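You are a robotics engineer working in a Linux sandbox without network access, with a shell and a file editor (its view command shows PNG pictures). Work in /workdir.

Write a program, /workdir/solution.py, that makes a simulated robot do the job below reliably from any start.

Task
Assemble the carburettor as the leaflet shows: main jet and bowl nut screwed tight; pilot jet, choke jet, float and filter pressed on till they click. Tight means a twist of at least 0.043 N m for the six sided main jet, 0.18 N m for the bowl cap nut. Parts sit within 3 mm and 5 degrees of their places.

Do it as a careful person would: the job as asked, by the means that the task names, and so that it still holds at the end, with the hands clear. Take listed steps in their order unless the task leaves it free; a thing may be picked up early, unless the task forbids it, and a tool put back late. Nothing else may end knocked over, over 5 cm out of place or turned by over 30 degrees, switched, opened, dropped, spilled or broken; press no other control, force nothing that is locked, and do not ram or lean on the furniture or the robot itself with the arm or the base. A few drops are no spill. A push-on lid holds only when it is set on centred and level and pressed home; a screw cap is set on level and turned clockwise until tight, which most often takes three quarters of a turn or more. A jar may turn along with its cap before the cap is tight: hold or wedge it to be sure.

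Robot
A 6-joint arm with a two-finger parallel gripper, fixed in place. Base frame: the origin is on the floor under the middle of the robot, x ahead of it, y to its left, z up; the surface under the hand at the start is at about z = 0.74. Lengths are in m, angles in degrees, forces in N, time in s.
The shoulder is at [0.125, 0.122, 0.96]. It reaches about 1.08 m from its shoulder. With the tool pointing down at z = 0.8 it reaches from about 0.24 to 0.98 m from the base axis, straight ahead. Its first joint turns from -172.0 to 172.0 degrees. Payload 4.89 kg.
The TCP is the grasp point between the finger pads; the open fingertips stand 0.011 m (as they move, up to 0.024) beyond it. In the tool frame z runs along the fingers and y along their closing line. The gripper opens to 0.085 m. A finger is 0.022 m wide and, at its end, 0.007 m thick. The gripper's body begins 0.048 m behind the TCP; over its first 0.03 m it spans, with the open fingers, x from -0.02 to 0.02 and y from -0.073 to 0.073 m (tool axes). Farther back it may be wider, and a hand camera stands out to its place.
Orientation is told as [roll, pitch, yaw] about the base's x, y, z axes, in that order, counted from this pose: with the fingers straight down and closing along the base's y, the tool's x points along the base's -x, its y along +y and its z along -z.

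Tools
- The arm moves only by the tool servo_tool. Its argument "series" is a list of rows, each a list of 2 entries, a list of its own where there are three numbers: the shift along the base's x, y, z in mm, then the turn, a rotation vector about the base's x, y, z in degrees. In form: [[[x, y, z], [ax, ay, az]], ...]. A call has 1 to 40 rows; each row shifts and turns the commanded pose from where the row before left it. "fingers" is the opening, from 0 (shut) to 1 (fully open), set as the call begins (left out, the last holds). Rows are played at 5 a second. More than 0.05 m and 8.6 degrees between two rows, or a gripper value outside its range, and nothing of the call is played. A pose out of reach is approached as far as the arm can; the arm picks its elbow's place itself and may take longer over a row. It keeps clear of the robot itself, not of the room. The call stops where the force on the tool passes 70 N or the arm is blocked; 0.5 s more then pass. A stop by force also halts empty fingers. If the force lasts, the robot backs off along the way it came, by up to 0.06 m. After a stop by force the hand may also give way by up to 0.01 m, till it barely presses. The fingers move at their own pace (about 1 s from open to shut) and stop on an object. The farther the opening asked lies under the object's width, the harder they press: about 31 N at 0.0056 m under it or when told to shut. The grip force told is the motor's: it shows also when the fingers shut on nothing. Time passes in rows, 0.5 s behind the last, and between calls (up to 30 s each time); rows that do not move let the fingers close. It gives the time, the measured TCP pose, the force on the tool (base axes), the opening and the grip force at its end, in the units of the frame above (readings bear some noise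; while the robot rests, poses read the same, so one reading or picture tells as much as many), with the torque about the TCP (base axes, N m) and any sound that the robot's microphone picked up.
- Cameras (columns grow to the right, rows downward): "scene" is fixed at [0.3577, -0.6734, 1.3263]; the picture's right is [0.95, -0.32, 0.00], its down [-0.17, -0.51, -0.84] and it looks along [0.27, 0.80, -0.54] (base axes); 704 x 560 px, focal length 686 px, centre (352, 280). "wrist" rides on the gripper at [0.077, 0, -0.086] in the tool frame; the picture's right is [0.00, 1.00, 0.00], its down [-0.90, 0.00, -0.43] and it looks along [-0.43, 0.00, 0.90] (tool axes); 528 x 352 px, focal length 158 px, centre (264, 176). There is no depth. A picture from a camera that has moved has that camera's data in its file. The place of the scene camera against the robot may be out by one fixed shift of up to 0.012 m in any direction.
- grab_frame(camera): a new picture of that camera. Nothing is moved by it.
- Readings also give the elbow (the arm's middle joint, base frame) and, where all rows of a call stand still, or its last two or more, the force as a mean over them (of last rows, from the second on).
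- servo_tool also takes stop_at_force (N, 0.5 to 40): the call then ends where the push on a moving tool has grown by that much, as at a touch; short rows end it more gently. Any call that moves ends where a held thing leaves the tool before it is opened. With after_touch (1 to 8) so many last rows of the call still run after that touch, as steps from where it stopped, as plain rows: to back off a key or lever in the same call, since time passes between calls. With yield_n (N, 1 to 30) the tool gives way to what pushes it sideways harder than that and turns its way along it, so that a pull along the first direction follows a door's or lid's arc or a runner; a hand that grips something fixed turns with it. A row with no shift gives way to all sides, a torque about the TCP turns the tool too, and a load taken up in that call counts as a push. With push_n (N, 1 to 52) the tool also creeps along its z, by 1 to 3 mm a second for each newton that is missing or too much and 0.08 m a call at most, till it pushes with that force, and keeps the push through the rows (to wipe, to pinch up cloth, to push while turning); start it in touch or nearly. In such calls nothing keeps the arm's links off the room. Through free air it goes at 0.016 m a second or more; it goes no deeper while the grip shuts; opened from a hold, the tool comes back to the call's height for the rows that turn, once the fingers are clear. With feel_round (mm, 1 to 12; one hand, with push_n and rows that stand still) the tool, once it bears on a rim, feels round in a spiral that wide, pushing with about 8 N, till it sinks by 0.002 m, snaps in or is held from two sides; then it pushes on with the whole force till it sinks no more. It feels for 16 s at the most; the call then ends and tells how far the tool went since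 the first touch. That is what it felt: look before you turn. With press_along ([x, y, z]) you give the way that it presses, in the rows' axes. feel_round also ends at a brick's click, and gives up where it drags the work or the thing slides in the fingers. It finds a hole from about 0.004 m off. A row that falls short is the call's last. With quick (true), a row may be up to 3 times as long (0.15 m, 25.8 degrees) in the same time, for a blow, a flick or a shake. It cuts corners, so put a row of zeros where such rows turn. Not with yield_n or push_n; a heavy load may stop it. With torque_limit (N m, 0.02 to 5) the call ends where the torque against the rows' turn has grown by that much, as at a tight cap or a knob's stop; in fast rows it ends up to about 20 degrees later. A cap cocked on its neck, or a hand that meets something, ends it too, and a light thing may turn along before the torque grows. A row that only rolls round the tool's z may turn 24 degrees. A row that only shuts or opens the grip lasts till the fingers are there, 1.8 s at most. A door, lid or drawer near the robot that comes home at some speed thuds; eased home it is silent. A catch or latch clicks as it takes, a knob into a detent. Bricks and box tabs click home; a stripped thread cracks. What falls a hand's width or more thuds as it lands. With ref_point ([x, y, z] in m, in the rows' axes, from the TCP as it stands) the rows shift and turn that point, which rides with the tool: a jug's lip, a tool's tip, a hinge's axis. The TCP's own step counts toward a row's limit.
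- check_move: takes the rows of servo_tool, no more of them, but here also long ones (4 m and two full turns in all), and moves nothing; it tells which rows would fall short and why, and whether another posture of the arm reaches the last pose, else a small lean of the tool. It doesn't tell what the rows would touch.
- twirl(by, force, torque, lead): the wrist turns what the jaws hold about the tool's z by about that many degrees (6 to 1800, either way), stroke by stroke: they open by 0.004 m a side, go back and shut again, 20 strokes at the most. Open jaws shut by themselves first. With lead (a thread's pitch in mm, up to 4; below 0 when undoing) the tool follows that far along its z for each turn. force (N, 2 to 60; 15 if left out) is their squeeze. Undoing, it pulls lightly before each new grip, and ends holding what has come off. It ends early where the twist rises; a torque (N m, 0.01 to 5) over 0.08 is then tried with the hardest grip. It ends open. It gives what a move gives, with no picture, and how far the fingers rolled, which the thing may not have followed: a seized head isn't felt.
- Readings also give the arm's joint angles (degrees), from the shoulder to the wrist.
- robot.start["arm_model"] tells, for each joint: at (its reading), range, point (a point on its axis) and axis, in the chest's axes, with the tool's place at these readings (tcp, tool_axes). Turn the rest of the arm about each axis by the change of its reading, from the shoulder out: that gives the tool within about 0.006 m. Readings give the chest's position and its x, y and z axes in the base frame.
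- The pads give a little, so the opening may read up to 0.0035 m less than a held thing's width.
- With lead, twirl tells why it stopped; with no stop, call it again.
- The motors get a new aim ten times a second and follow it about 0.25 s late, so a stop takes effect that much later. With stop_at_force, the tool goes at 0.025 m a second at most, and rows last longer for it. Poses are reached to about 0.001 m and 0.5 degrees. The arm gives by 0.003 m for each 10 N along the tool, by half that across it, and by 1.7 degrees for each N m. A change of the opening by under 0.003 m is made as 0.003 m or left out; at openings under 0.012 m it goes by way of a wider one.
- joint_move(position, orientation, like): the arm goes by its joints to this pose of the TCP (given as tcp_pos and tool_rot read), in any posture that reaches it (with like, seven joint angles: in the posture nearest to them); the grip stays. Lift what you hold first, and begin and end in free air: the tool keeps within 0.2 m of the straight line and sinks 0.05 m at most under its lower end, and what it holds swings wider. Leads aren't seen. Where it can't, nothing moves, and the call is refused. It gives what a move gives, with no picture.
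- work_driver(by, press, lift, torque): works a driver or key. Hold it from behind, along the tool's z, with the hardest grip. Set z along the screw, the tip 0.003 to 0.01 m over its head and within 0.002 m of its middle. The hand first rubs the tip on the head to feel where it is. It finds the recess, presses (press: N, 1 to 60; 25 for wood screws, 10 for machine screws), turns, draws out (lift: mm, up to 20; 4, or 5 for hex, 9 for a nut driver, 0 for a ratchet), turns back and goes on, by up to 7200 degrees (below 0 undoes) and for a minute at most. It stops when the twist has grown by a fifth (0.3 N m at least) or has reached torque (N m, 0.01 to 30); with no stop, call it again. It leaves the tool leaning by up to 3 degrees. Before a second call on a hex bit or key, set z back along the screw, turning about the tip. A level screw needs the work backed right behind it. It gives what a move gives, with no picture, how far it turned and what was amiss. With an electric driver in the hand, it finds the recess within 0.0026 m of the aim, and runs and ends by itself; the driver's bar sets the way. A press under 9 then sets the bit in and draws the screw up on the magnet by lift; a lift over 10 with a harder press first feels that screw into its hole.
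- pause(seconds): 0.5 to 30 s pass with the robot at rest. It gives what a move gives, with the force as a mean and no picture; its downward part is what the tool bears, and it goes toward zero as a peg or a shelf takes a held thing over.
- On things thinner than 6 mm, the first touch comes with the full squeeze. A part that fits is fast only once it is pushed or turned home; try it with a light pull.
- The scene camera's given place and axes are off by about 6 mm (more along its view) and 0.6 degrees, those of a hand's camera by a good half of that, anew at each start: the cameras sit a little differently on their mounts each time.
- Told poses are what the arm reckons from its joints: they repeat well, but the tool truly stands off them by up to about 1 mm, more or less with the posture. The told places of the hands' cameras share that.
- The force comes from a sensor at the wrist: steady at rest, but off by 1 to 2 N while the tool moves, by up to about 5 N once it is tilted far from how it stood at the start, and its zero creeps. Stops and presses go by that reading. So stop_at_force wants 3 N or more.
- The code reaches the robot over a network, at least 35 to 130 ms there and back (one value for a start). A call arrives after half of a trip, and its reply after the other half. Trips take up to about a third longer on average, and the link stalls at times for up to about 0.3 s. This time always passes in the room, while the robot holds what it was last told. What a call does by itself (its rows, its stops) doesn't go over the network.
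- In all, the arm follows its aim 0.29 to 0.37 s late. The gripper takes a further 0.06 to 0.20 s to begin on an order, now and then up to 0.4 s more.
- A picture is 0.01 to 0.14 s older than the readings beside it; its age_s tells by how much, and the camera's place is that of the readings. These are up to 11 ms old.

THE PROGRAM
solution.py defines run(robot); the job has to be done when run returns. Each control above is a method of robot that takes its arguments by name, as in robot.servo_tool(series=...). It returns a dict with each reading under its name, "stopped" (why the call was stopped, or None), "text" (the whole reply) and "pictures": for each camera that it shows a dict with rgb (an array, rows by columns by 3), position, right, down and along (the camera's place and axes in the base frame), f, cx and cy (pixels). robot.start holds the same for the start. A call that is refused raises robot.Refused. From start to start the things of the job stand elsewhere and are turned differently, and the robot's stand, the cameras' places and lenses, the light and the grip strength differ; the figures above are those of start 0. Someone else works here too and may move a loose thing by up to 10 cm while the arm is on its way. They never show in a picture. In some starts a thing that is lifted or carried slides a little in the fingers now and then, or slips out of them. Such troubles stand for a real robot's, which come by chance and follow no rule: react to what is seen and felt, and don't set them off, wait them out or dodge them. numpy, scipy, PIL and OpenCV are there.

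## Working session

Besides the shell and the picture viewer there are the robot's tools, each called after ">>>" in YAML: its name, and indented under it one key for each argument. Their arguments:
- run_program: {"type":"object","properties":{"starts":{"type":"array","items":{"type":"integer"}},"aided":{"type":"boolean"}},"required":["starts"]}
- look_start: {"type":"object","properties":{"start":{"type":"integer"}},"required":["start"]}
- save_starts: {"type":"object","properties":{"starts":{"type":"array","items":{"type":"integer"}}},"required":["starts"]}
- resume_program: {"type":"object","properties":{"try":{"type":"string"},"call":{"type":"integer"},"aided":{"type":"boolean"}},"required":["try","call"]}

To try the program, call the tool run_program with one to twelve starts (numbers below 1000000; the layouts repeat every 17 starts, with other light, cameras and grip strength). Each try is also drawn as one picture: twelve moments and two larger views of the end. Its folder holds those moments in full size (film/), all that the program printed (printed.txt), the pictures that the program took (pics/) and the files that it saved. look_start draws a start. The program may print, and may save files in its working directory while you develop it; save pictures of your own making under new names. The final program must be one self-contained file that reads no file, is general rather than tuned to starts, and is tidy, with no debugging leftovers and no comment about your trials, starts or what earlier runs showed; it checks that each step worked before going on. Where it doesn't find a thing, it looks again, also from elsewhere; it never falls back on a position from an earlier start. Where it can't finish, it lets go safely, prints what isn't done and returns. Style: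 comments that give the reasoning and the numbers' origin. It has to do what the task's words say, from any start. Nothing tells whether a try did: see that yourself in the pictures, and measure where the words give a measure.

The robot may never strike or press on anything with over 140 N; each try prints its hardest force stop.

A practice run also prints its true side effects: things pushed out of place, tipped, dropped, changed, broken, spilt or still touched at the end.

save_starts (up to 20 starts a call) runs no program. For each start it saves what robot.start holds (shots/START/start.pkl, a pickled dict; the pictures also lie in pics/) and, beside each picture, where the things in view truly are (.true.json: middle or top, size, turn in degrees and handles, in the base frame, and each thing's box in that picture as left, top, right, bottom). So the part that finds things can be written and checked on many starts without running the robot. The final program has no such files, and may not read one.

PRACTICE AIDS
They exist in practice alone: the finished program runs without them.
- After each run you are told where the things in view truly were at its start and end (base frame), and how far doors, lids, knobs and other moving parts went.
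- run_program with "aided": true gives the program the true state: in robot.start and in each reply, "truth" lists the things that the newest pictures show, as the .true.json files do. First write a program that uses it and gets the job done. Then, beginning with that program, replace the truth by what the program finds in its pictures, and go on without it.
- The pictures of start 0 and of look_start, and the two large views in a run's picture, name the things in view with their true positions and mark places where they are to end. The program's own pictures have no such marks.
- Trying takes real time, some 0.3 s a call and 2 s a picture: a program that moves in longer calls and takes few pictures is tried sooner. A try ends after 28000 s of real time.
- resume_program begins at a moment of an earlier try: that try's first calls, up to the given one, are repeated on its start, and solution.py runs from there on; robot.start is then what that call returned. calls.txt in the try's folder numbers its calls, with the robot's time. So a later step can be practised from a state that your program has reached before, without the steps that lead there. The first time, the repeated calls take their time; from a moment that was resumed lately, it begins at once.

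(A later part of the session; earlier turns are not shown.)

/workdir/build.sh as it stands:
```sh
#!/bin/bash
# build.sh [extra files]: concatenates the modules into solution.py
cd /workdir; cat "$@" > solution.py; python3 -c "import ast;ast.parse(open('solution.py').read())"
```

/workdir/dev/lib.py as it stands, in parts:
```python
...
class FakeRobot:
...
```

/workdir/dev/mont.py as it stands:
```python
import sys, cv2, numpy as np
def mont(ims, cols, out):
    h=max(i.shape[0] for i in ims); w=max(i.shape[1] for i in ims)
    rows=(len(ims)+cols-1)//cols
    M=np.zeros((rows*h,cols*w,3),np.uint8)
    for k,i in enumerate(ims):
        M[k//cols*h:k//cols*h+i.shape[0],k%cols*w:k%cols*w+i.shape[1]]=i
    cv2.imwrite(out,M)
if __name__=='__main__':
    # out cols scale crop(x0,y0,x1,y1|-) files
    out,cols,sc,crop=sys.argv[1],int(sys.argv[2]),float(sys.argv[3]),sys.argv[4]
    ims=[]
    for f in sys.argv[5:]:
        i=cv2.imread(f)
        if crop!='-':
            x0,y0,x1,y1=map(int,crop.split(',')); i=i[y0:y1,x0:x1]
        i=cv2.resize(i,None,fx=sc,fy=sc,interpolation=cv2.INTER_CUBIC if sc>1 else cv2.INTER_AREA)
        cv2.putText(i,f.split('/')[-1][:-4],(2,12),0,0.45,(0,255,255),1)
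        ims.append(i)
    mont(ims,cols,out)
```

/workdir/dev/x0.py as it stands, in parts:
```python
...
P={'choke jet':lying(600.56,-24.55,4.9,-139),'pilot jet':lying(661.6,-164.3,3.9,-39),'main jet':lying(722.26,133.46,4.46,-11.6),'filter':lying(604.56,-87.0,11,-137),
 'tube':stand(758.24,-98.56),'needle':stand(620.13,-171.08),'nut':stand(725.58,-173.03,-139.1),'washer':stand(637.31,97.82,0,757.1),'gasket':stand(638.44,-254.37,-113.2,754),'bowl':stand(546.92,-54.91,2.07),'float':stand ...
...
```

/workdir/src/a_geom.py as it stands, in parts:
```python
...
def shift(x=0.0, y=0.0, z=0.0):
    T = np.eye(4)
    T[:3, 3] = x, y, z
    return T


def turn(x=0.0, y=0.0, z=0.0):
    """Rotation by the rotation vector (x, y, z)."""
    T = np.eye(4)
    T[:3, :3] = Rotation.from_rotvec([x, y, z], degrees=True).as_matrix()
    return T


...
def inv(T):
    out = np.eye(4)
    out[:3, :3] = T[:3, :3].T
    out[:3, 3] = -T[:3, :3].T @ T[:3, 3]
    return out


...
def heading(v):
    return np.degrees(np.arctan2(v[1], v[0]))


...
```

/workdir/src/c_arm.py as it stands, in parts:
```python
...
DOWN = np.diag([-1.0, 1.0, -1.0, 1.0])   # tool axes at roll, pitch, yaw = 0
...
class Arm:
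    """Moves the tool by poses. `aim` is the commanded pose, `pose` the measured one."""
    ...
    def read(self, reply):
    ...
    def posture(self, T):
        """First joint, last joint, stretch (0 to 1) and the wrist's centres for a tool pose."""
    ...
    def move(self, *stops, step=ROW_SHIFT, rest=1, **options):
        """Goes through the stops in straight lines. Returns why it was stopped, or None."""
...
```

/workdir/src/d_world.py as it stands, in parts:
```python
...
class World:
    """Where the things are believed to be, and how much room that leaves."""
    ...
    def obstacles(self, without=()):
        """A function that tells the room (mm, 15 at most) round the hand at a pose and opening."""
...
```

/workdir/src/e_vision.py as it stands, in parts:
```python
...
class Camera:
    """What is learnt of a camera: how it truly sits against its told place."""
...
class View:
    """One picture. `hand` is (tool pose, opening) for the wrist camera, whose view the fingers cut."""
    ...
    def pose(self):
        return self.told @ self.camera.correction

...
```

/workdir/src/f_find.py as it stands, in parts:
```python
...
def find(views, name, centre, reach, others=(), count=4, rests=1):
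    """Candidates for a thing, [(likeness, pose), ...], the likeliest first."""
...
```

View /workdir/v/a.png

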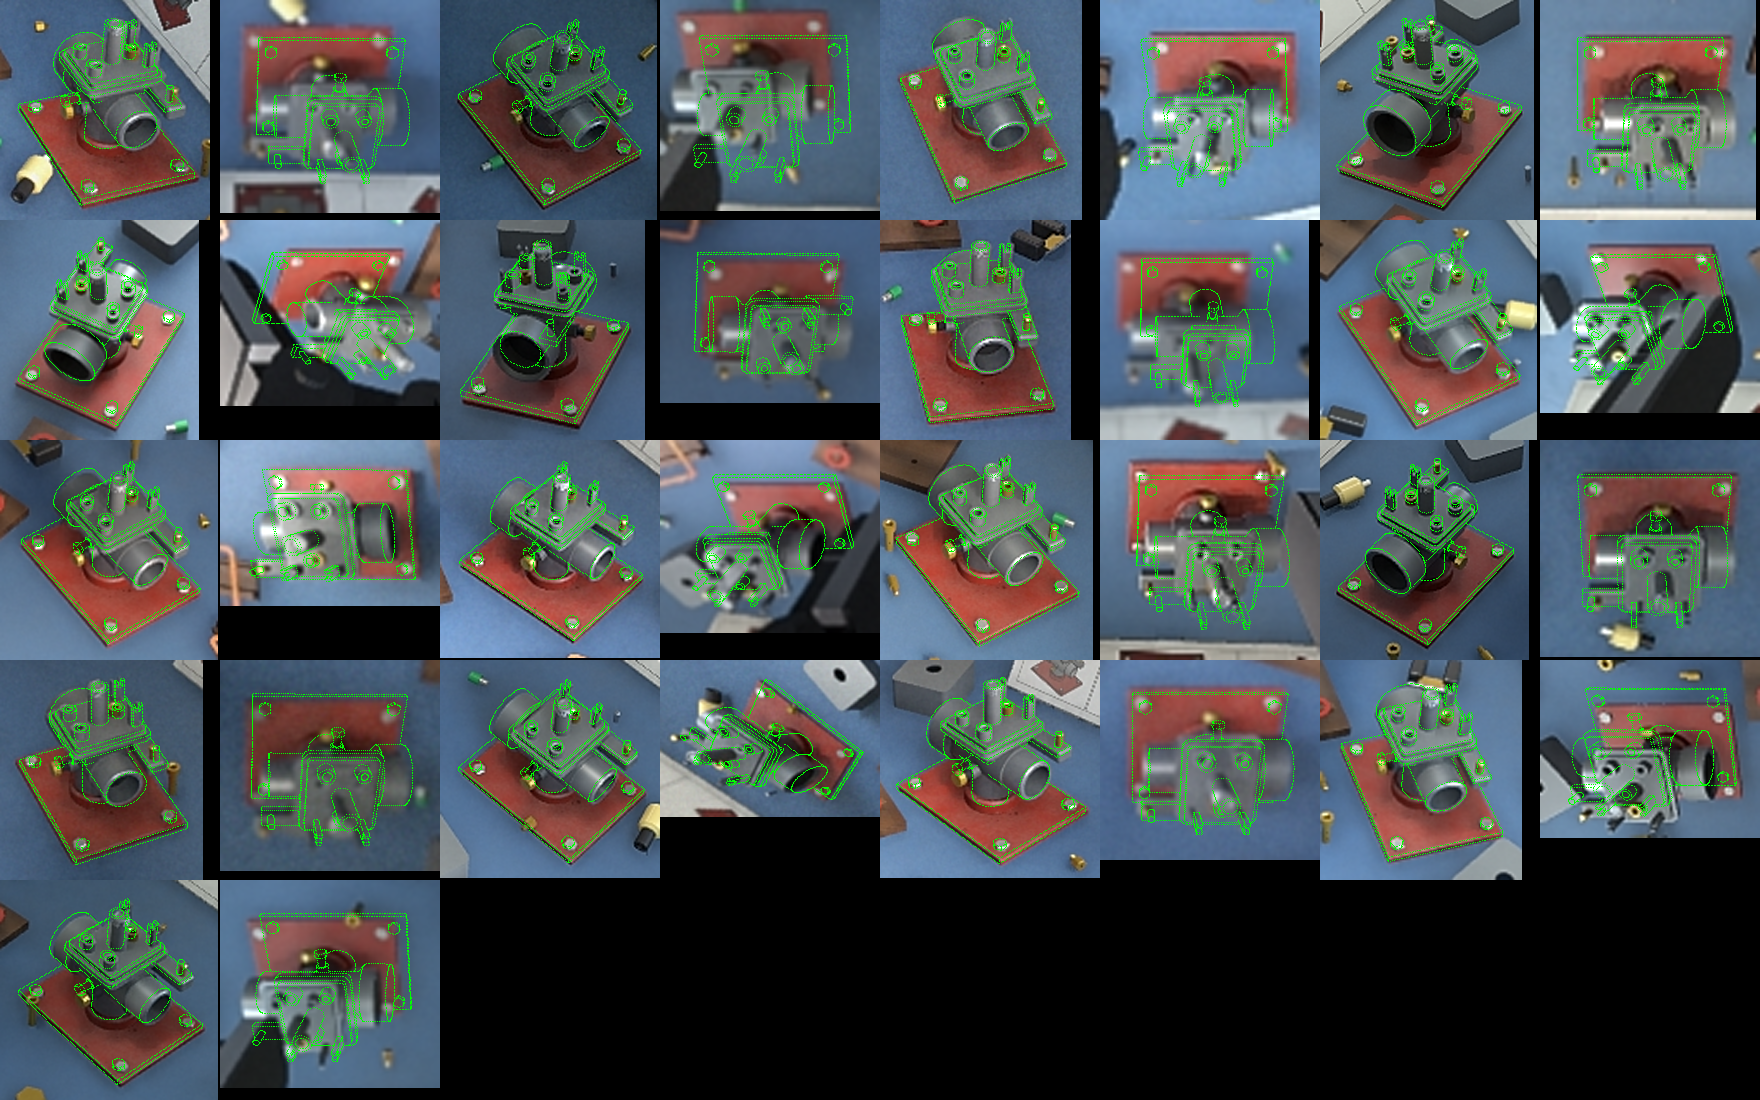

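```bash
cd /workdir && cat > dev/x2.py <<'E'

import pickle
def aimed(target, yaw, lean, distance):
    """tool pose whose camera looks at target from that distance"""
    R = turn(z=yaw) @ turn(y=lean) @ DOWN
    return shift(*target) @ R @ shift(-77 + 0.43 * distance, 0, 86 - 0.9 * distance)

def run(robot):
    a = Arm(robot); log = []
    cam = Camera()
    scene = View(robot.start['pictures']['scene'], Camera())
    log.append(('scene', robot.start['pictures']['scene'], None))
    f = find([scene], 'body', np.array([600, 0, 740.]), 700)
    B = [P for s, P in f if P[:2, 0] @ P[:2, 3] > 0][0]
    def look(tag, T):
        a.move(T, rest=2)
        p = robot.grab_frame(camera='wrist')['pictures']['wrist']
        log.append((tag, p, (a.pose, a.width)))
        return View(p, cam, (a.pose, a.width))
    a.move(shift(z=max(1060 - a.pose[2, 3], 1)) @ a.pose)
    v = look('over', B @ shift(0, 0, 320) @ DOWN)
    f = find([v], 'body', B[:3, 3], 80); print([(round(s, 2), int(heading(P[:3, 0]))) for s, P in f[:3]])
    B = [P for s, P in f if P[:2, 0] @ P[:2, 3] > 0][0]
    look('over', B @ shift(0, -280, 320) @ DOWN)
    for x, ys in ((-80, (-300, -100, 100, 300)), (40, (300, 100, -100, -300))):
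        for y in ys: look('low', B @ shift(x, y, 165) @ DOWN)
    a.move(B @ shift(-30, -100, 200) @ DOWN)
    for yaw, lean, d in ((90, 0, 165), (60, -25, 175), (0, -20, 170), (0, 20, 175), (-60, -25, 175), (-90, 0, 165)):
        T = B @ aimed((0, 0, 85), yaw, lean, d + 20)
        look('cal', T)
    log.append(('scene', robot.grab_frame(camera='scene')['pictures']['scene'], None))
    pickle.dump(dict(log=log, B=B, start={k: v for k, v in robot.start.items() if k != 'pictures'}), open('survey.pkl', 'wb'))
E
cd dev && cat > t4.py <<'E'
from lib import *
exec(open('x2.py').read())
a=Arm(FakeRobot(0)); w=World(a); w.table=740
for bx,by in ((700,-40),(590,0),(760,50)):
  B=shift(bx,by,740); w.poses={'body':B,'leaflet':B@shift(75,0,0)}
  room=w.obstacles()
  for yaw, lean, d in ((90, 0, 165), (60, -25, 175), (0, -20, 170), (0, 20, 175), (-60, -25, 175), (-90, 0, 165)):
    T=B@aimed((0,0,85),yaw,lean,d+20); print((inv(B)@T)[:3,3],T[:3,2],room(T,85),np.round(a.posture(T)[:3],1))
  print([round(room(B@shift(x,y,165)@DOWN,85)) for x in (-80,40) for y in (-300,-100,0,100,300)])
E
python3 t4.py
```

```text
[  0.    -2.55 165.5 ] [ 0.  0. -1.] 15.0 [ -15.9 -105.9    0.7]
[-22.02 -38.13 163.22] [ 0.21  0.37 -0.91] 15.0 [-29.5 -89.5   0.6]
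[-33.49   0.   163.27] [ 0.34  0.   -0.94] 15.0 [-19.2 -18.1   0.5]
[ 24.17   0.   171.45] [-0.34  0.   -0.94] 15.0 [-13.4 -12.6   0.8]
[-22.02  38.13 163.22] [ 0.21 -0.37 -0.91] 15.0 [-4.8 52.5  0.6]
[  0.     2.55 165.5 ] [ 0.  0. -1.] 15.0 [-15.4  74.6   0.7]
[15, 15, 15, 15, 15, 15, 15, 15, 15, 15]
[  0.    -2.55 165.5 ] [ 0.  0. -1.] 15.0 [ -14.9 -104.9    0.6]
[-22.02 -38.13 163.22] [ 0.21  0.37 -0.91] 15.0 [-31.9 -92.1   0.5]
[-33.49   0.   163.27] [ 0.34  0.   -0.94] 15.0 [-18.9 -17.8   0.4]
[ 24.17   0.   171.45] [-0.34  0.   -0.94] 15.0 [-12.2 -11.4   0.7]
[-22.02  38.13 163.22] [ 0.21 -0.37 -0.91] 15.0 [-0.9 56.5  0.5]
[  0.     2.55 165.5 ] [ 0.  0. -1.] 15.0 [-14.4  75.6   0.6]
[15, 15, 15, 15, 15, 15, 15, 15, 15, 15]
[  0.    -2.55 165.5 ] [ 0.  0. -1.] 15.0 [ -7.1 -97.1   0.8]
[-22.02 -38.13 163.22] [ 0.21  0.37 -0.91] 15.0 [-19.2 -78.2   0.7]
[-33.49   0.   163.27] [ 0.34  0.   -0.94] 15.0 [-8.3 -7.8  0.6]
[ 24.17   0.   171.45] [-0.34  0.   -0.94] 15.0 [-6.  -5.6  0.9]
[-22.02  38.13 163.22] [ 0.21 -0.37 -0.91] 15.0 [ 3.9 61.6  0.7]
[  0.     2.55 165.5 ] [ 0.  0. -1.] 15.0 [-6.7 83.3  0.8]
[15, 15, 15, 15, 15, 15, 15, 15, 15, 15]
```

```bash
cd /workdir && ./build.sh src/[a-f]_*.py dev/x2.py
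```

```text
(no output)
```

>>> run_program:
  starts: [1,2,3]

```text
start 1: the program ran to its end; ended at 44 s after 35 calls; force stops 0; side effects: none; picture: runs/026_start1/film.png
truly, at the start (base frame, m): emulsion tube middle [0.833, 0.175, 0.756], turned 50.0 degrees; bowl gasket middle [0.668, -0.132, 0.755], turned -79.0 degrees; drilled float bowl middle [0.767, -0.065, 0.756], turned -55.0 degrees; fibre washer middle [0.653, 0.259, 0.758], turned -73.0 degrees; pilot jet middle [0.824, 0.081, 0.744], turned 16.0 degrees; choke jet middle [0.637, 0.052, 0.745], turned 177.0 degrees; six sided main jet middle [0.831, 0.002, 0.744], turned 63.0 degrees; twin float middle [0.537, 0.122, 0.749], turned 82.0 degrees; bowl cap nut middle [0.564, -0.031, 0.751], turned 45.0 degrees; fuel filter middle [0.555, -0.2, 0.751], turned -131.0 degrees; jet block middle [0.616, 0.295, 0.748], turned -73.0 degrees; ribbed board middle [0.668, -0.132, 0.747], turned -79.0 degrees; carburettor leaflet middle [0.968, 0.147, 0.873], turned -92.0 degrees
truly, at the end (base frame, m): float needle middle [0.797, 0.18, 0.748], turned 135.0 degrees; emulsion tube middle [0.833, 0.175, 0.756], turned 50.0 degrees; bowl gasket middle [0.668, -0.132, 0.755], turned -79.0 degrees; drilled float bowl middle [0.767, -0.065, 0.756], turned -55.0 degrees; fibre washer middle [0.653, 0.259, 0.758], turned -73.0 degrees; pilot jet middle [0.824, 0.081, 0.744], turned 16.0 degrees; choke jet middle [0.637, 0.052, 0.745], turned 177.0 degrees; six sided main jet middle [0.831, 0.002, 0.744], turned 63.0 degrees; twin float middle [0.537, 0.122, 0.749], turned 82.0 degrees; bowl cap nut middle [0.564, -0.031, 0.751], turned 45.0 degrees; fuel filter middle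 [0.555, -0.2, 0.751], turned -131.0 degrees; ribbed board middle [0.668, -0.132, 0.747], turned -79.0 degrees; carburettor leaflet middle [0.968, 0.147, 0.873], turned -92.0 degrees; jet block middle [0.616, 0.295, 0.748], turned -73.0 degrees; peg block middle [0.74, -0.21, 0.748], turned -90.0 degrees; fifteen amp fuse middle [0.707, -0.34, 0.759], turned -90.0 degrees
[(np.float64(0.58), 0), (np.float64(0.47), -178), (np.float64(0.16), -104)]

start 2: the program ran to its end; ended at 46 s after 35 calls; force stops 0; side effects: none; picture: runs/026_start2/film.png
truly, at the start (base frame, m): emulsion tube middle [0.799, 0.244, 0.756], turned 70.0 degrees; bowl gasket middle [0.736, -0.092, 0.755], turned -104.0 degrees; drilled float bowl middle [0.572, -0.117, 0.756], turned -155.0 degrees; fibre washer middle [0.677, 0.214, 0.758], turned -99.0 degrees; pilot jet middle [0.855, 0.047, 0.744], turned 98.0 degrees; choke jet middle [0.662, 0.147, 0.745], turned -87.0 degrees; six sided main jet middle [0.658, -0.031, 0.744], turned -72.0 degrees; twin float middle [0.772, 0.373, 0.749], turned 65.0 degrees; bowl cap nut middle [0.646, 0.102, 0.751], turned 28.0 degrees; fuel filter middle [0.834, -0.054, 0.751], turned 135.0 degrees; jet block middle [0.659, 0.262, 0.748], turned -99.0 degrees
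truly, at the end (base frame, m): emulsion tube middle [0.799, 0.244, 0.756], turned 70.0 degrees; bowl gasket middle [0.736, -0.092, 0.755], turned -104.0 degrees; drilled float bowl middle [0.572, -0.117, 0.756], turned -155.0 degrees; fibre washer middle [0.677, 0.214, 0.758], turned -99.0 degrees; pilot jet middle [0.855, 0.047, 0.744], turned 98.0 degrees; choke jet middle [0.662, 0.147, 0.745], turned -87.0 degrees; six sided main jet middle [0.658, -0.031, 0.744], turned -72.0 degrees; bowl cap nut middle [0.646, 0.102, 0.751], turned 28.0 degrees; fuel filter middle [0.834, -0.054, 0.751], turned 135.0 degrees; ribbed board middle [0.736, -0.092, 0.747], turned -104.0 degrees; jet block middle [0.659, 0.262, 0.748], turned -99.0 degrees; carburettor leaflet middle [1.021, 0.082, 0.873], turned -76.0 degrees; peg block middle [0.79, -0.21, 0.748], turned -90.0 degrees
[(np.float64(0.59), 0), (np.float64(0.51), -179), (np.float64(0.19), -75)]

start 3: the program ran to its end; ended at 46 s after 35 calls; force stops 0; side effects: none; picture: runs/026_start3/film.png
truly, at the start (base frame, m): float needle middle [0.606, -0.033, 0.748], turned -65.0 degrees; emulsion tube middle [0.789, -0.114, 0.756], turned -12.0 degrees; bowl gasket middle [0.55, -0.119, 0.755], turned -101.0 degrees; drilled float bowl middle [0.758, -0.212, 0.756], turned -109.0 degrees; fibre washer middle [0.66, 0.069, 0.758], turned -95.0 degrees; pilot jet middle [0.778, 0.138, 0.744], turned 49.0 degrees; choke jet middle [0.753, 0.062, 0.745], turned 164.0 degrees; six sided main jet middle [0.81, -0.067, 0.744], turned 180.0 degrees; twin float middle [0.533, 0.072, 0.749], turned 100.0 degrees; bowl cap nut middle [0.595, -0.33, 0.751], turned 46.0 degrees; fuel filter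 middle [0.639, -0.298, 0.751], turned 171.0 degrees; ribbed board middle [0.55, -0.119, 0.747], turned -101.0 degrees; peg block middle [0.687, -0.312, 0.748], turned -110.0 degrees; jet block middle [0.64, 0.116, 0.748], turned -95.0 degrees
truly, at the end (base frame, m): float needle middle [0.606, -0.033, 0.748], turned -65.0 degrees; emulsion tube middle [0.789, -0.114, 0.756], turned -12.0 degrees; bowl gasket middle [0.55, -0.119, 0.755], turned -101.0 degrees; drilled float bowl middle [0.758, -0.212, 0.756], turned -109.0 degrees; fibre washer middle [0.66, 0.069, 0.758], turned -95.0 degrees; pilot jet middle [0.778, 0.138, 0.744], turned 49.0 degrees; choke jet middle [0.753, 0.062, 0.745], turned 164.0 degrees; six sided main jet middle [0.81, -0.067, 0.744], turned 180.0 degrees; twin float middle [0.533, 0.072, 0.749], turned 100.0 degrees; bowl cap nut middle [0.595, -0.33, 0.751], turned 46.0 degrees; fuel filter middle [0.639, -0.298, 0.751], turned 171.0 degrees; jet block middle [0.64, 0.116, 0.748], turned -95.0 degrees; ribbed board middle [0.55, -0.119, 0.747], turned -101.0 degrees; carburettor leaflet middle [0.947, -0.122, 0.873], turned -91.0 degrees; peg block middle [0.687, -0.312, 0.748], turned -110.0 degrees; fifteen amp fuse middle [0.707, -0.44, 0.759], turned -90.0 degrees
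[(np.float64(0.63), 0), (np.float64(0.53), 179), (np.float64(0.24), -59)]
```

```bash
cd /workdir && ls runs/026_start1 && python3 - <<'E'
s=open('dev/x2.py').read()
s=s.replace("""        p = robot.grab_frame(camera='wrist')['pictures']['wrist']
""","""        r = robot.grab_frame(camera='wrist'); p = r['pictures']['wrist']; tr.append(r.get('truth'))
""").replace("log = []","log = []; tr = []").replace("dict(log=log,","dict(log=log, truth=tr,").replace("; print([(round(s, 2), int(heading(P[:3, 0]))) for s, P in f[:3]])","")
open('dev/x2.py','w').write(s)
E
./build.sh src/[a-f]_*.py dev/x2.py
```

```text
calls.txt
film
film.png
pics
printed.txt
solution.py
survey.pkl
```

>>> run_program:
  starts: [0,4,5,6,7,8,9,10,11,12,13,14]
  aided: true

```text
start 0: the program ran to its end; ended at 47 s after 35 calls; force stops 0; side effects: none; picture: runs/027_start0/film.png
truly, at the start (base frame, m): float needle middle [0.62, -0.171, 0.748], turned 69.0 degrees; emulsion tube middle [0.758, -0.099, 0.756], turned -44.0 degrees; bowl gasket middle [0.638, -0.254, 0.755], turned -113.0 degrees; drilled float bowl middle [0.547, -0.055, 0.756], turned 2.0 degrees; fibre washer middle [0.637, 0.098, 0.758], turned -92.0 degrees; pilot jet middle [0.654, -0.159, 0.744], turned -40.0 degrees; choke jet middle [0.608, -0.018, 0.745], turned -142.0 degrees; six sided main jet middle [0.716, 0.134, 0.744], turned -11.0 degrees; twin float middle [0.74, 0.241, 0.749], turned 53.0 degrees; bowl cap nut middle [0.725, -0.173, 0.751], turned -139.0 degrees; fuel filter middle [0.623, -0.069, 0.751], turned -137.0 degrees; ribbed board middle [0.638, -0.254, 0.747], turned -113.0 degrees; jet block middle [0.614, 0.144, 0.748], turned -92.0 degrees; peg block middle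 [0.74, -0.31, 0.748], turned -90.0 degrees
truly, at the end (base frame, m): float needle middle [0.62, -0.171, 0.748], turned 69.0 degrees; emulsion tube middle [0.758, -0.099, 0.756], turned -44.0 degrees; bowl gasket middle [0.638, -0.254, 0.755], turned -113.0 degrees; drilled float bowl middle [0.547, -0.055, 0.756], turned 2.0 degrees; fibre washer middle [0.637, 0.098, 0.758], turned -92.0 degrees; pilot jet middle [0.654, -0.159, 0.744], turned -40.0 degrees; choke jet middle [0.608, -0.018, 0.745], turned -142.0 degrees; six sided main jet middle [0.716, 0.134, 0.744], turned -11.0 degrees; twin float middle [0.74, 0.241, 0.749], turned 53.0 degrees; bowl cap nut middle [0.725, -0.173, 0.751], turned -139.0 degrees; fuel filter middle [0.623, -0.069, 0.751], turned -137.0 degrees; carburettor leaflet middle [0.904, 0.051, 0.873], turned -91.0 degrees; jet block middle [0.614, 0.144, 0.748], turned -92.0 degrees; ribbed board middle [0.638, -0.254, 0.747], turned -113.0 degrees; peg block middle [0.74, -0.31, 0.748], turned -90.0 degrees

start 4: the program ran to its end; ended at 47 s after 35 calls; force stops 0; side effects: none; picture: runs/027_start4/film.png
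truly, at the start (base frame, m): emulsion tube middle [0.471, 0.149, 0.756], turned -100.0 degrees; bowl gasket middle [0.557, -0.122, 0.755], turned -62.0 degrees; drilled float bowl middle [0.664, -0.09, 0.756], turned 77.0 degrees; fibre washer middle [0.642, 0.173, 0.758], turned -91.0 degrees; pilot jet middle [0.755, 0.311, 0.744], turned -99.0 degrees; choke jet middle [0.555, 0.1, 0.745], turned 41.0 degrees; six sided main jet middle [0.603, 0.319, 0.744], turned -116.0 degrees; twin float middle [0.717, 0.211, 0.749], turned -35.0 degrees; bowl cap nut middle [0.834, -0.171, 0.751], turned 145.0 degrees; fuel filter middle [0.523, -0.191, 0.751], turned 0.0 degrees; ten amp fuse middle [0.603, -0.34, 0.759], turned -90.0 degrees; thirty amp fuse middle [0.603, -0.37, 0.759], turned -90.0 degrees; ten amp fuse middle [0.603, -0.4, 0.759], turned -90.0 degrees; ribbed board middle [0.557, -0.122, 0.747], turned -62.0 degrees; fifteen amp fuse middle [0.657, -0.34, 0.759], turned -90.0 degrees; slotted block middle [0.63, -0.385, 0.748], turned -90.0 degrees
truly, at the end (base frame, m): emulsion tube middle [0.471, 0.149, 0.756], turned -100.0 degrees; bowl gasket middle [0.557, -0.122, 0.755], turned -62.0 degrees; drilled float bowl middle [0.664, -0.09, 0.756], turned 77.0 degrees; fibre washer middle [0.642, 0.173, 0.758], turned -91.0 degrees; pilot jet middle [0.755, 0.311, 0.744], turned -99.0 degrees; choke jet middle [0.555, 0.1, 0.745], turned 41.0 degrees; six sided main jet middle [0.603, 0.319, 0.744], turned -116.0 degrees; twin float middle [0.717, 0.211, 0.749], turned -35.0 degrees; fuel filter middle [0.523, -0.191, 0.751], turned 0.0 degrees; jet block middle [0.618, 0.219, 0.748], turned -91.0 degrees; ribbed board middle [0.557, -0.122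, 0.747], turned -62.0 degrees; carburettor leaflet middle [0.922, 0.114, 0.873], turned -92.0 degrees; peg block middle [0.69, -0.21, 0.748], turned -90.0 degrees

start 5: the program ran to its end; ended at 45 s after 35 calls; force stops 0; side effects: none; picture: runs/027_start5/film.png
truly, at the start (base frame, m): emulsion tube middle [0.729, 0.017, 0.756], turned 70.0 degrees; bowl gasket middle [0.541, -0.14, 0.755], turned -99.0 degrees; drilled float bowl middle [0.73, -0.211, 0.756], turned 101.0 degrees; fibre washer middle [0.608, 0.151, 0.758], turned -84.0 degrees; pilot jet middle [0.496, 0.044, 0.744], turned 86.0 degrees; choke jet middle [0.527, 0.017, 0.745], turned -107.0 degrees; six sided main jet middle [0.571, 0.269, 0.744], turned -148.0 degrees; twin float middle [0.753, 0.198, 0.749], turned -84.0 degrees; bowl cap nut middle [0.5, -0.279, 0.751], turned 23.0 degrees; fuel filter middle [0.621, -0.299, 0.751], turned 125.0 degrees; ribbed board middle [0.541, -0.14, 0.747], turned -99.0 degrees; peg block middle [0.673, -0.341, 0.748], turned -86.0 degrees
truly, at the end (base frame, m): emulsion tube middle [0.729, 0.017, 0.756], turned 70.0 degrees; bowl gasket middle [0.541, -0.14, 0.755], turned -99.0 degrees; drilled float bowl middle [0.73, -0.211, 0.756], turned 101.0 degrees; fibre washer middle [0.608, 0.151, 0.758], turned -84.0 degrees; pilot jet middle [0.496, 0.044, 0.744], turned 86.0 degrees; choke jet middle [0.527, 0.017, 0.745], turned -107.0 degrees; six sided main jet middle [0.571, 0.269, 0.744], turned -148.0 degrees; twin float middle [0.753, 0.198, 0.749], turned -84.0 degrees; bowl cap nut middle [0.5, -0.279, 0.751], turned 23.0 degrees; fuel filter middle [0.621, -0.299, 0.751], turned 125.0 degrees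; ribbed board middle [0.541, -0.14, 0.747], turned -99.0 degrees; carburettor leaflet middle [0.919, 0.007, 0.873], turned -87.0 degrees; jet block middle [0.578, 0.193, 0.748], turned -84.0 degrees; peg block middle [0.673, -0.341, 0.748], turned -86.0 degrees; fifteen amp fuse middle [0.657, -0.44, 0.759], turned -90.0 degrees; ten amp fuse middle [0.603, -0.44, 0.759], turned -90.0 degrees

start 6: the program ran to its end; ended at 46 s after 35 calls; force stops 0; side effects: none; picture: runs/027_start6/film.png
truly, at the start (base frame, m): float needle middle [0.78, -0.267, 0.748], turned 25.0 degrees; emulsion tube middle [0.603, 0.069, 0.756], turned -5.0 degrees; bowl gasket middle [0.659, -0.329, 0.755], turned -99.0 degrees; drilled float bowl middle [0.598, -0.136, 0.756], turned -129.0 degrees; fibre washer middle [0.746, 0.048, 0.758], turned -93.0 degrees; pilot jet middle [0.844, -0.181, 0.744], turned -98.0 degrees; choke jet middle [0.695, -0.045, 0.745], turned -145.0 degrees; six sided main jet middle [0.68, -0.006, 0.744], turned -102.0 degrees; twin float middle [0.841, 0.01, 0.749], turned -139.0 degrees; bowl cap nut middle [0.6, -0.405, 0.751], turned -43.0 degrees; fuel filter middle [0.82, -0.504, 0.751], turned 171.0 degrees
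truly, at the end (base frame, m): float needle middle [0.78, -0.267, 0.748], turned 25.0 degrees; emulsion tube middle [0.603, 0.069, 0.756], turned -5.0 degrees; bowl gasket middle [0.659, -0.329, 0.755], turned -99.0 degrees; drilled float bowl middle [0.598, -0.136, 0.756], turned -129.0 degrees; fibre washer middle [0.746, 0.048, 0.758], turned -93.0 degrees; pilot jet middle [0.844, -0.181, 0.744], turned -98.0 degrees; choke jet middle [0.695, -0.045, 0.745], turned -145.0 degrees; six sided main jet middle [0.68, -0.006, 0.744], turned -102.0 degrees; twin float middle [0.841, 0.01, 0.749], turned -139.0 degrees; bowl cap nut middle [0.6, -0.405, 0.751], turned -43.0 degrees; fuel filter middle [0.82, -0.504, 0.751], turned 171.0 degrees; ribbed board middle [0.659, -0.329, 0.747], turned -99.0 degrees; carburettor leaflet middle [1.016, -0.159, 0.873], turned -87.0 degrees; jet block middle [0.723, 0.094, 0.748], turned -93.0 degrees; peg block middle [0.79, -0.41, 0.748], turned -90.0 degrees; fifteen amp fuse middle [0.757, -0.54, 0.759], turned -90.0 degrees

start 7: the program ran to its end; ended at 47 s after 35 calls; force stops 0; side effects: none; picture: runs/027_start7/film.png
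truly, at the start (base frame, m): emulsion tube middle [0.612, 0.033, 0.756], turned -22.0 degrees; bowl gasket middle [0.621, -0.232, 0.755], turned -109.0 degrees; drilled float bowl middle [0.764, -0.23, 0.756], turned 2.0 degrees; fibre washer middle [0.764, 0.066, 0.758], turned -64.0 degrees; pilot jet middle [0.82, 0.041, 0.744], turned 71.0 degrees; choke jet middle [0.601, -0.012, 0.745], turned -141.0 degrees; six sided main jet middle [0.841, 0.004, 0.744], turned 115.0 degrees; twin float middle [0.637, -0.136, 0.749], turned 45.0 degrees; bowl cap nut middle [0.59, -0.365, 0.751], turned -26.0 degrees; fuel filter middle [0.832, -0.1, 0.751], turned 141.0 degrees; jet block middle [0.722, 0.095, 0.748], turned -64.0 degrees
truly, at the end (base frame, m): emulsion tube middle [0.612, 0.033, 0.756], turned -22.0 degrees; bowl gasket middle [0.621, -0.232, 0.755], turned -109.0 degrees; drilled float bowl middle [0.764, -0.23, 0.756], turned 2.0 degrees; fibre washer middle [0.764, 0.066, 0.758], turned -64.0 degrees; pilot jet middle [0.82, 0.041, 0.744], turned 71.0 degrees; choke jet middle [0.601, -0.012, 0.745], turned -141.0 degrees; six sided main jet middle [0.841, 0.004, 0.744], turned 115.0 degrees; twin float middle [0.637, -0.136, 0.749], turned 45.0 degrees; bowl cap nut middle [0.59, -0.365, 0.751], turned -26.0 degrees; fuel filter middle [0.832, -0.1, 0.751], turned 141.0 degrees; jet block middle [0.722, 0.095, 0.748], turned -64.0 degrees; ribbed board middle [0.621, -0.232, 0.747], turned -109.0 degrees; carburettor leaflet middle [0.983, -0.014, 0.873], turned -91.0 degrees; peg block middle [0.79, -0.36, 0.748], turned -90.0 degrees; fifteen amp fuse middle [0.757, -0.49, 0.759], turned -90.0 degrees; ten amp fuse middle [0.703, -0.49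, 0.759], turned -90.0 degrees

start 8: the program ran to its end; ended at 44 s after 35 calls; force stops 0; side effects: none; picture: runs/027_start8/film.png
truly, at the start (base frame, m): emulsion tube middle [0.702, 0.057, 0.756], turned -37.0 degrees; bowl gasket middle [0.647, -0.185, 0.755], turned -100.0 degrees; drilled float bowl middle [0.773, -0.302, 0.756], turned 99.0 degrees; fibre washer middle [0.547, 0.071, 0.758], turned -75.0 degrees; pilot jet middle [0.681, 0.211, 0.744], turned 85.0 degrees; choke jet middle [0.522, -0.158, 0.745], turned 151.0 degrees; six sided main jet middle [0.704, -0.042, 0.744], turned 67.0 degrees; twin float middle [0.627, 0.119, 0.749], turned 88.0 degrees; bowl cap nut middle [0.579, -0.306, 0.751], turned 130.0 degrees; fuel filter middle [0.413, -0.123, 0.751], turned 15.0 degrees; jet block middle [0.512, 0.108, 0.748], turned -75.0 degrees; carburettor leaflet middle [0.88, 0.016, 0.873], turned -99.0 degrees
truly, at the end (base frame, m): emulsion tube middle [0.702, 0.057, 0.756], turned -37.0 degrees; bowl gasket middle [0.647, -0.185, 0.755], turned -100.0 degrees; drilled float bowl middle [0.773, -0.302, 0.756], turned 99.0 degrees; fibre washer middle [0.547, 0.071, 0.758], turned -75.0 degrees; choke jet middle [0.522, -0.158, 0.745], turned 151.0 degrees; six sided main jet middle [0.704, -0.042, 0.744], turned 67.0 degrees; twin float middle [0.627, 0.119, 0.749], turned 88.0 degrees; bowl cap nut middle [0.579, -0.306, 0.751], turned 130.0 degrees; fuel filter middle [0.413, -0.123, 0.751], turned 15.0 degrees; ribbed board middle [0.647, -0.185, 0.747], turned -100.0 degrees; jet block middle [0.512, 0.108, 0.748], turned -75.0 degrees; carburettor leaflet middle [0.88, 0.016, 0.873], turned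 -99.0 degrees; peg block middle [0.64, -0.31, 0.748], turned -90.0 degrees; fifteen amp fuse middle [0.607, -0.44, 0.759], turned -90.0 degrees; ten amp fuse middle [0.553, -0.44, 0.759], turned -90.0 degrees

start 9: the program ran to its end; ended at 48 s after 35 calls; force stops 0; side effects: none; picture: runs/027_start9/film.png
truly, at the start (base frame, m): emulsion tube middle [0.52, -0.043, 0.756], turned 52.0 degrees; bowl gasket middle [0.606, -0.153, 0.755], turned -76.0 degrees; drilled float bowl middle [0.765, -0.163, 0.756], turned 115.0 degrees; fibre washer middle [0.606, 0.037, 0.758], turned -121.0 degrees; pilot jet middle [0.604, 0.208, 0.744], turned -66.0 degrees; choke jet middle [0.699, -0.188, 0.745], turned 61.0 degrees; twin float middle [0.604, 0.272, 0.749], turned 106.0 degrees; bowl cap nut middle [0.535, -0.135, 0.751], turned -116.0 degrees; fuel filter middle [0.69, -0.247, 0.751], turned -152.0 degrees; jet block middle [0.608, 0.088, 0.748], turned -121.0 degrees
truly, at the end (base frame, m): emulsion tube middle [0.52, -0.043, 0.756], turned 52.0 degrees; bowl gasket middle [0.606, -0.153, 0.755], turned -76.0 degrees; drilled float bowl middle [0.765, -0.163, 0.756], turned 115.0 degrees; fibre washer middle [0.606, 0.037, 0.758], turned -121.0 degrees; pilot jet middle [0.604, 0.208, 0.744], turned -66.0 degrees; choke jet middle [0.699, -0.188, 0.745], turned 61.0 degrees; twin float middle [0.604, 0.272, 0.749], turned 106.0 degrees; bowl cap nut middle [0.535, -0.135, 0.751], turned -116.0 degrees; fuel filter middle [0.69, -0.247, 0.751], turned -152.0 degrees; ribbed board middle [0.606, -0.153, 0.747], turned -76.0 degrees; jet block middle [0.608, 0.088, 0.748], turned -121.0 degrees; carburettor leaflet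 middle [0.98, 0.015, 0.873], turned -101.0 degrees; peg block middle [0.74, -0.31, 0.748], turned -90.0 degrees; fifteen amp fuse middle [0.707, -0.44, 0.759], turned -90.0 degrees; ten amp fuse middle [0.653, -0.44, 0.759], turned -90.0 degrees

start 10: the program ran to its end; ended at 49 s after 35 calls; force stops 0; side effects: none; picture: runs/027_start10/film.png
truly, at the start (base frame, m): float needle middle [0.574, -0.187, 0.748], turned -95.0 degrees; emulsion tube middle [0.592, -0.031, 0.756], turned 61.0 degrees; bowl gasket middle [0.59, -0.279, 0.755], turned -101.0 degrees; drilled float bowl middle [0.495, -0.051, 0.756], turned 28.0 degrees; fibre washer middle [0.702, 0.069, 0.758], turned -56.0 degrees; pilot jet middle [0.573, -0.071, 0.744], turned -107.0 degrees; choke jet middle [0.737, -0.084, 0.745], turned -61.0 degrees; six sided main jet middle [0.563, -0.156, 0.744], turned -28.0 degrees; twin float middle [0.525, 0.227, 0.749], turned -156.0 degrees; bowl cap nut middle [0.659, -0.293, 0.751], turned 81.0 degrees; fuel filter middle [0.457, -0.136, 0.751], turned -173.0 degrees; ribbed board middle [0.59, -0.279, 0.747], turned -101.0 degrees; peg block middle [0.69, -0.36, 0.748], turned -90.0 degrees
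truly, at the end (base frame, m): float needle middle [0.574, -0.187, 0.748], turned -95.0 degrees; emulsion tube middle [0.592, -0.031, 0.756], turned 61.0 degrees; bowl gasket middle [0.59, -0.279, 0.755], turned -101.0 degrees; drilled float bowl middle [0.495, -0.051, 0.756], turned 28.0 degrees; fibre washer middle [0.702, 0.069, 0.758], turned -56.0 degrees; pilot jet middle [0.573, -0.071, 0.744], turned -107.0 degrees; choke jet middle [0.737, -0.084, 0.745], turned -61.0 degrees; six sided main jet middle [0.563, -0.156, 0.744], turned -28.0 degrees; twin float middle [0.525, 0.227, 0.749], turned -156.0 degrees; bowl cap nut middle [0.659, -0.293, 0.751], turned 81.0 degrees; fuel filter middle [0.457, -0.136, 0.751], turned -173.0 degrees; jet block middle [0.656, 0.092, 0.748], turned -56.0 degrees; ribbed board middle [0.59, -0.279, 0.747], turned -101.0 degrees; carburettor leaflet middle [0.92, 0.0, 0.873], turned -92.0 degrees; peg block middle [0.69, -0.36, 0.748], turned -90.0 degrees

start 11: the program ran to its end; ended at 45 s after 35 calls; force stops 0; side effects: none; picture: runs/027_start11/film.png
truly, at the start (base frame, m): float needle middle [0.601, 0.151, 0.748], turned 121.0 degrees; emulsion tube middle [0.708, 0.11, 0.756], turned -74.0 degrees; bowl gasket middle [0.678, -0.147, 0.755], turned -70.0 degrees; drilled float bowl middle [0.8, -0.148, 0.756], turned 60.0 degrees; fibre washer middle [0.7, 0.169, 0.758], turned -114.0 degrees; pilot jet middle [0.656, 0.053, 0.744], turned -21.0 degrees; choke jet middle [0.646, 0.091, 0.745], turned -87.0 degrees; six sided main jet middle [0.599, -0.127, 0.744], turned -63.0 degrees; twin float middle [0.872, 0.298, 0.749], turned -161.0 degrees; bowl cap nut middle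 [0.583, -0.003, 0.751], turned -116.0 degrees; fuel filter middle [0.866, -0.018, 0.751], turned 71.0 degrees; ribbed board middle [0.678, -0.147, 0.747], turned -70.0 degrees; jet block middle [0.696, 0.22, 0.748], turned -114.0 degrees; peg block middle [0.79, -0.26, 0.748], turned -90.0 degrees
truly, at the end (base frame, m): float needle middle [0.601, 0.151, 0.748], turned 121.0 degrees; emulsion tube middle [0.708, 0.11, 0.756], turned -74.0 degrees; bowl gasket middle [0.678, -0.147, 0.755], turned -70.0 degrees; drilled float bowl middle [0.8, -0.148, 0.756], turned 60.0 degrees; fibre washer middle [0.7, 0.169, 0.758], turned -114.0 degrees; pilot jet middle [0.656, 0.053, 0.744], turned -21.0 degrees; choke jet middle [0.646, 0.091, 0.745], turned -87.0 degrees; six sided main jet middle [0.599, -0.127, 0.744], turned -63.0 degrees; twin float middle [0.872, 0.298, 0.749], turned -161.0 degrees; bowl cap nut middle [0.583, -0.003, 0.751], turned -116.0 degrees; fuel filter middle [0.866, -0.018, 0.751], turned 71.0 degrees; ribbed board middle [0.678, -0.147, 0.747], turned -70.0 degrees; jet block middle [0.696, 0.22, 0.748], turned -114.0 degrees; carburettor leaflet middle [1.009, -0.058, 0.873], turned -88.0 degrees; peg block middle [0.79, -0.26, 0.748], turned -90.0 degrees; fifteen amp fuse middle [0.757, -0.39, 0.759], turned -90.0 degrees

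start 12: the program ran to its end; ended at 48 s after 35 calls; force stops 0; side effects: none; picture: runs/027_start12/film.png
truly, at the start (base frame, m): emulsion tube middle [0.658, -0.165, 0.756], turned 153.0 degrees; bowl gasket middle [0.538, -0.287, 0.755], turned -111.0 degrees; drilled float bowl middle [0.543, -0.413, 0.756], turned 85.0 degrees; fibre washer middle [0.51, -0.037, 0.758], turned -92.0 degrees; pilot jet middle [0.412, 0.107, 0.744], turned -79.0 degrees; six sided main jet middle [0.559, 0.111, 0.744], turned 27.0 degrees; twin float middle [0.655, -0.306, 0.749], turned 172.0 degrees; bowl cap nut middle [0.454, -0.287, 0.751], turned 54.0 degrees; fuel filter middle [0.456, -0.123, 0.751], turned -61.0 degrees; ribbed board middle [0.538, -0.287, 0.747], turned -111.0 degrees; jet block middle [0.487, 0.009, 0.748], turned -92.0 degrees; peg block middle [0.64, -0.41, 0.748], turned -90.0 degrees; carburettor leaflet middle [0.875, -0.194, 0.873], turned -78.0 degrees; ten amp fuse middle [0.553, -0.54, 0.759], turned -90.0 degrees; fifteen amp fuse middle [0.607, -0.54, 0.759], turned -90.0 degrees
truly, at the end (base frame, m): float needle middle [0.655, -0.014, 0.748], turned 41.0 degrees; emulsion tube middle [0.658, -0.165, 0.756], turned 153.0 degrees; bowl gasket middle [0.538, -0.287, 0.755], turned -111.0 degrees; drilled float bowl middle [0.543, -0.413, 0.756], turned 85.0 degrees; fibre washer middle [0.51, -0.037, 0.758], turned -92.0 degrees; pilot jet middle [0.412, 0.107, 0.744], turned -79.0 degrees; choke jet middle [0.64, -0.045, 0.745], turned -166.0 degrees; six sided main jet middle [0.559, 0.111, 0.744], turned 27.0 degrees; twin float middle [0.655, -0.306, 0.749], turned 172.0 degrees; bowl cap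 nut middle [0.454, -0.287, 0.751], turned 54.0 degrees; fuel filter middle [0.456, -0.123, 0.751], turned -61.0 degrees; ribbed board middle [0.538, -0.287, 0.747], turned -111.0 degrees; jet block middle [0.487, 0.009, 0.748], turned -92.0 degrees; carburettor leaflet middle [0.875, -0.194, 0.873], turned -78.0 degrees; peg block middle [0.64, -0.41, 0.748], turned -90.0 degrees; fifteen amp fuse middle [0.607, -0.54, 0.759], turned -90.0 degrees

start 13: the program ran to its end; ended at 48 s after 35 calls; force stops 0; side effects: none; picture: runs/027_start13/film.png
truly, at the start (base frame, m): emulsion tube middle [0.688, -0.072, 0.756], turned -28.0 degrees; bowl gasket middle [0.349, -0.375, 0.755], turned -145.0 degrees; drilled float bowl middle [0.452, -0.264, 0.756], turned 30.0 degrees; fibre washer middle [0.572, -0.238, 0.758], turned -142.0 degrees; pilot jet middle [0.693, -0.302, 0.744], turned 70.0 degrees; choke jet middle [0.652, -0.318, 0.745], turned -122.0 degrees; six sided main jet middle [0.49, -0.357, 0.75], turned 135.0 degrees; twin float middle [0.778, -0.296, 0.749], turned -136.0 degrees; bowl cap nut middle [0.341, -0.531, 0.751], turned -49.0 degrees; fuel filter middle [0.491, -0.464, 0.751], turned 150.0 degrees; jet block middle [0.592, -0.191, 0.748], turned -142.0 degrees
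truly, at the end (base frame, m): bowl gasket middle [0.349, -0.375, 0.755], turned -145.0 degrees; drilled float bowl middle [0.452, -0.264, 0.756], turned 30.0 degrees; fibre washer middle [0.572, -0.238, 0.758], turned -142.0 degrees; pilot jet middle [0.693, -0.302, 0.744], turned 70.0 degrees; choke jet middle [0.652, -0.318, 0.745], turned -122.0 degrees; six sided main jet middle [0.49, -0.357, 0.75], turned 135.0 degrees; bowl cap nut middle [0.341, -0.531, 0.751], turned -49.0 degrees; fuel filter middle [0.491, -0.464, 0.751], turned 150.0 degrees; ribbed board middle [0.349, -0.375, 0.747], turned -145.0 degrees; jet block middle [0.592, -0.191, 0.748], turned -142.0 degrees; carburettor leaflet middle [0.674, -0.591, 0.873], turned -137.0 degrees; peg block middle [0.375, -0.601, 0.748], turned -135.0 degrees; fifteen amp fuse middle [0.26, -0.67, 0.759], turned -135.0 degrees; ten amp fuse middle [0.221, -0.631, 0.759], turned -135.0 degrees

start 14: the program ran to its end; ended at 45 s after 35 calls; force stops 0; side effects: none; picture: runs/027_start14/film.png
truly, at the start (base frame, m): float needle middle [0.447, -0.125, 0.748], turned 154.0 degrees; emulsion tube middle [0.699, 0.185, 0.756], turned -124.0 degrees; bowl gasket middle [0.52, -0.233, 0.755], turned -69.0 degrees; drilled float bowl middle [0.668, 0.067, 0.756], turned -66.0 degrees; fibre washer middle [0.505, -0.04, 0.758], turned -106.0 degrees; pilot jet middle [0.59, 0.084, 0.744], turned 173.0 degrees; choke jet middle [0.485, -0.138, 0.745], turned 142.0 degrees; six sided main jet middle [0.595, -0.194, 0.744], turned 79.0 degrees; twin float middle [0.558, 0.144, 0.749], turned 175.0 degrees; bowl cap nut middle [0.496, -0.37, 0.751], turned 83.0 degrees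; fuel filter middle [0.611, -0.404, 0.751], turned -4.0 degrees; ribbed board middle [0.52, -0.233, 0.747], turned -69.0 degrees; jet block middle [0.494, 0.011, 0.748], turned -106.0 degrees; carburettor leaflet middle [0.855, -0.163, 0.873], turned -81.0 degrees; peg block middle [0.64, -0.36, 0.748], turned -90.0 degrees; ten amp fuse middle [0.553, -0.49, 0.759], turned -90.0 degrees
truly, at the end (base frame, m): float needle middle [0.447, -0.125, 0.748], turned 154.0 degrees; emulsion tube middle [0.699, 0.185, 0.756], turned -124.0 degrees; bowl gasket middle [0.52, -0.233, 0.755], turned -69.0 degrees; drilled float bowl middle [0.668, 0.067, 0.756], turned -66.0 degrees; fibre washer middle [0.505, -0.04, 0.758], turned -106.0 degrees; pilot jet middle [0.59, 0.084, 0.744], turned 173.0 degrees; choke jet middle [0.485, -0.138, 0.745], turned 142.0 degrees; six sided main jet middle [0.595, -0.194, 0.744], turned 79.0 degrees; twin float middle [0.558, 0.144, 0.749], turned 175.0 degrees; bowl cap nut middle [0.496, -0.37, 0.751], turned 83.0 degrees; fuel filter middle [0.611, -0.404, 0.751], turned -4.0 degrees; jet block middle [0.494, 0.011, 0.748], turned -106.0 degrees; ribbed board middle [0.52, -0.233, 0.747], turned -69.0 degrees; carburettor leaflet middle [0.855, -0.163, 0.873], turned -81.0 degrees; peg block middle [0.64, -0.36, 0.748], turned -90.0 degrees; fifteen amp fuse middle [0.607, -0.49, 0.759], turned -90.0 degrees
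```

>>> run_program:
  starts: [15,16]
  aided: true

```text
start 15: the program ran to its end; ended at 46 s after 35 calls; force stops 0; side effects: none; picture: runs/028_start15/film.png
truly, at the start (base frame, m): emulsion tube middle [0.508, -0.019, 0.756], turned 170.0 degrees; bowl gasket middle [0.527, -0.16, 0.755], turned -83.0 degrees; drilled float bowl middle [0.623, -0.116, 0.756], turned -62.0 degrees; fibre washer middle [0.54, 0.116, 0.758], turned -90.0 degrees; pilot jet middle [0.523, 0.041, 0.744], turned -90.0 degrees; choke jet middle [0.414, -0.022, 0.745], turned 158.0 degrees; six sided main jet middle [0.477, -0.035, 0.744], turned 174.0 degrees; twin float middle [0.659, 0.133, 0.749], turned 148.0 degrees; bowl cap nut middle [0.51, -0.339, 0.751], turned -72.0 degrees; fuel filter middle [0.706, -0.037, 0.751], turned 102.0 degrees; jet block middle [0.515, 0.161, 0.748], turned -90.0 degrees; carburettor leaflet middle [0.852, 0.061, 0.873], turned -89.0 degrees; ribbed board middle [0.527, -0.16, 0.747], turned -83.0 degrees
truly, at the end (base frame, m): emulsion tube middle [0.508, -0.019, 0.756], turned 170.0 degrees; bowl gasket middle [0.527, -0.16, 0.755], turned -83.0 degrees; drilled float bowl middle [0.623, -0.116, 0.756], turned -62.0 degrees; fibre washer middle [0.54, 0.116, 0.758], turned -90.0 degrees; pilot jet middle [0.523, 0.041, 0.744], turned -90.0 degrees; choke jet middle [0.414, -0.022, 0.745], turned 158.0 degrees; six sided main jet middle [0.477, -0.035, 0.744], turned 174.0 degrees; twin float middle [0.659, 0.133, 0.749], turned 148.0 degrees; bowl cap nut middle [0.51, -0.339, 0.751], turned -72.0 degrees; fuel filter middle [0.706, -0.037, 0.751], turned 102.0 degrees; jet block middle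 [0.515, 0.161, 0.748], turned -90.0 degrees; ribbed board middle [0.527, -0.16, 0.747], turned -83.0 degrees; carburettor leaflet middle [0.852, 0.061, 0.873], turned -89.0 degrees; peg block middle [0.64, -0.26, 0.748], turned -90.0 degrees; fifteen amp fuse middle [0.607, -0.39, 0.759], turned -90.0 degrees; ten amp fuse middle [0.553, -0.39, 0.759], turned -90.0 degrees

start 16: the program ran to its end; ended at 47 s after 35 calls; force stops 0; side effects: none; picture: runs/028_start16/film.png
truly, at the start (base frame, m): emulsion tube middle [0.638, -0.005, 0.756], turned -116.0 degrees; bowl gasket middle [0.608, -0.194, 0.755], turned -94.0 degrees; drilled float bowl middle [0.755, -0.205, 0.756], turned 157.0 degrees; fibre washer middle [0.685, 0.112, 0.758], turned -83.0 degrees; choke jet middle [0.75, 0.244, 0.745], turned -8.0 degrees; six sided main jet middle [0.757, 0.162, 0.744], turned 79.0 degrees; twin float middle [0.581, 0.028, 0.749], turned 76.0 degrees; bowl cap nut middle [0.575, -0.08, 0.751], turned 65.0 degrees; fuel filter middle [0.651, -0.301, 0.751], turned 62.0 degrees; jet block middle [0.655, 0.154, 0.748], turned -83.0 degrees; ribbed board middle [0.608, -0.194, 0.747], turned -94.0 degrees
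truly, at the end (base frame, m): emulsion tube middle [0.638, -0.005, 0.756], turned -116.0 degrees; bowl gasket middle [0.608, -0.194, 0.755], turned -94.0 degrees; drilled float bowl middle [0.755, -0.205, 0.756], turned 157.0 degrees; fibre washer middle [0.685, 0.112, 0.758], turned -83.0 degrees; pilot jet middle [0.805, 0.009, 0.744], turned 2.0 degrees; choke jet middle [0.75, 0.244, 0.745], turned -8.0 degrees; six sided main jet middle [0.757, 0.162, 0.744], turned 79.0 degrees; twin float middle [0.581, 0.028, 0.749], turned 76.0 degrees; bowl cap nut middle [0.575, -0.08, 0.751], turned 65.0 degrees; fuel filter middle [0.651, -0.301, 0.751], turned 62.0 degrees; ribbed board middle [0.608, -0.194, 0.747], turned -94.0 degrees; jet block middle [0.655, 0.154, 0.748], turned -83.0 degrees; carburettor leaflet middle [0.966, -0.077, 0.873], turned -90.0 degrees; peg block middle [0.74, -0.31, 0.748], turned -90.0 degrees; fifteen amp fuse middle [0.707, -0.44, 0.759], turned -90.0 degrees
```

```bash
cd /workdir; ls runs | tail -18 | tr '\n' ' '
```

```text
025_start0 026_start1 026_start2 026_start3 027_start0 027_start10 027_start11 027_start12 027_start13 027_start14 027_start4 027_start5 027_start6 027_start7 027_start8 027_start9 028_start15 028_start16 
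```

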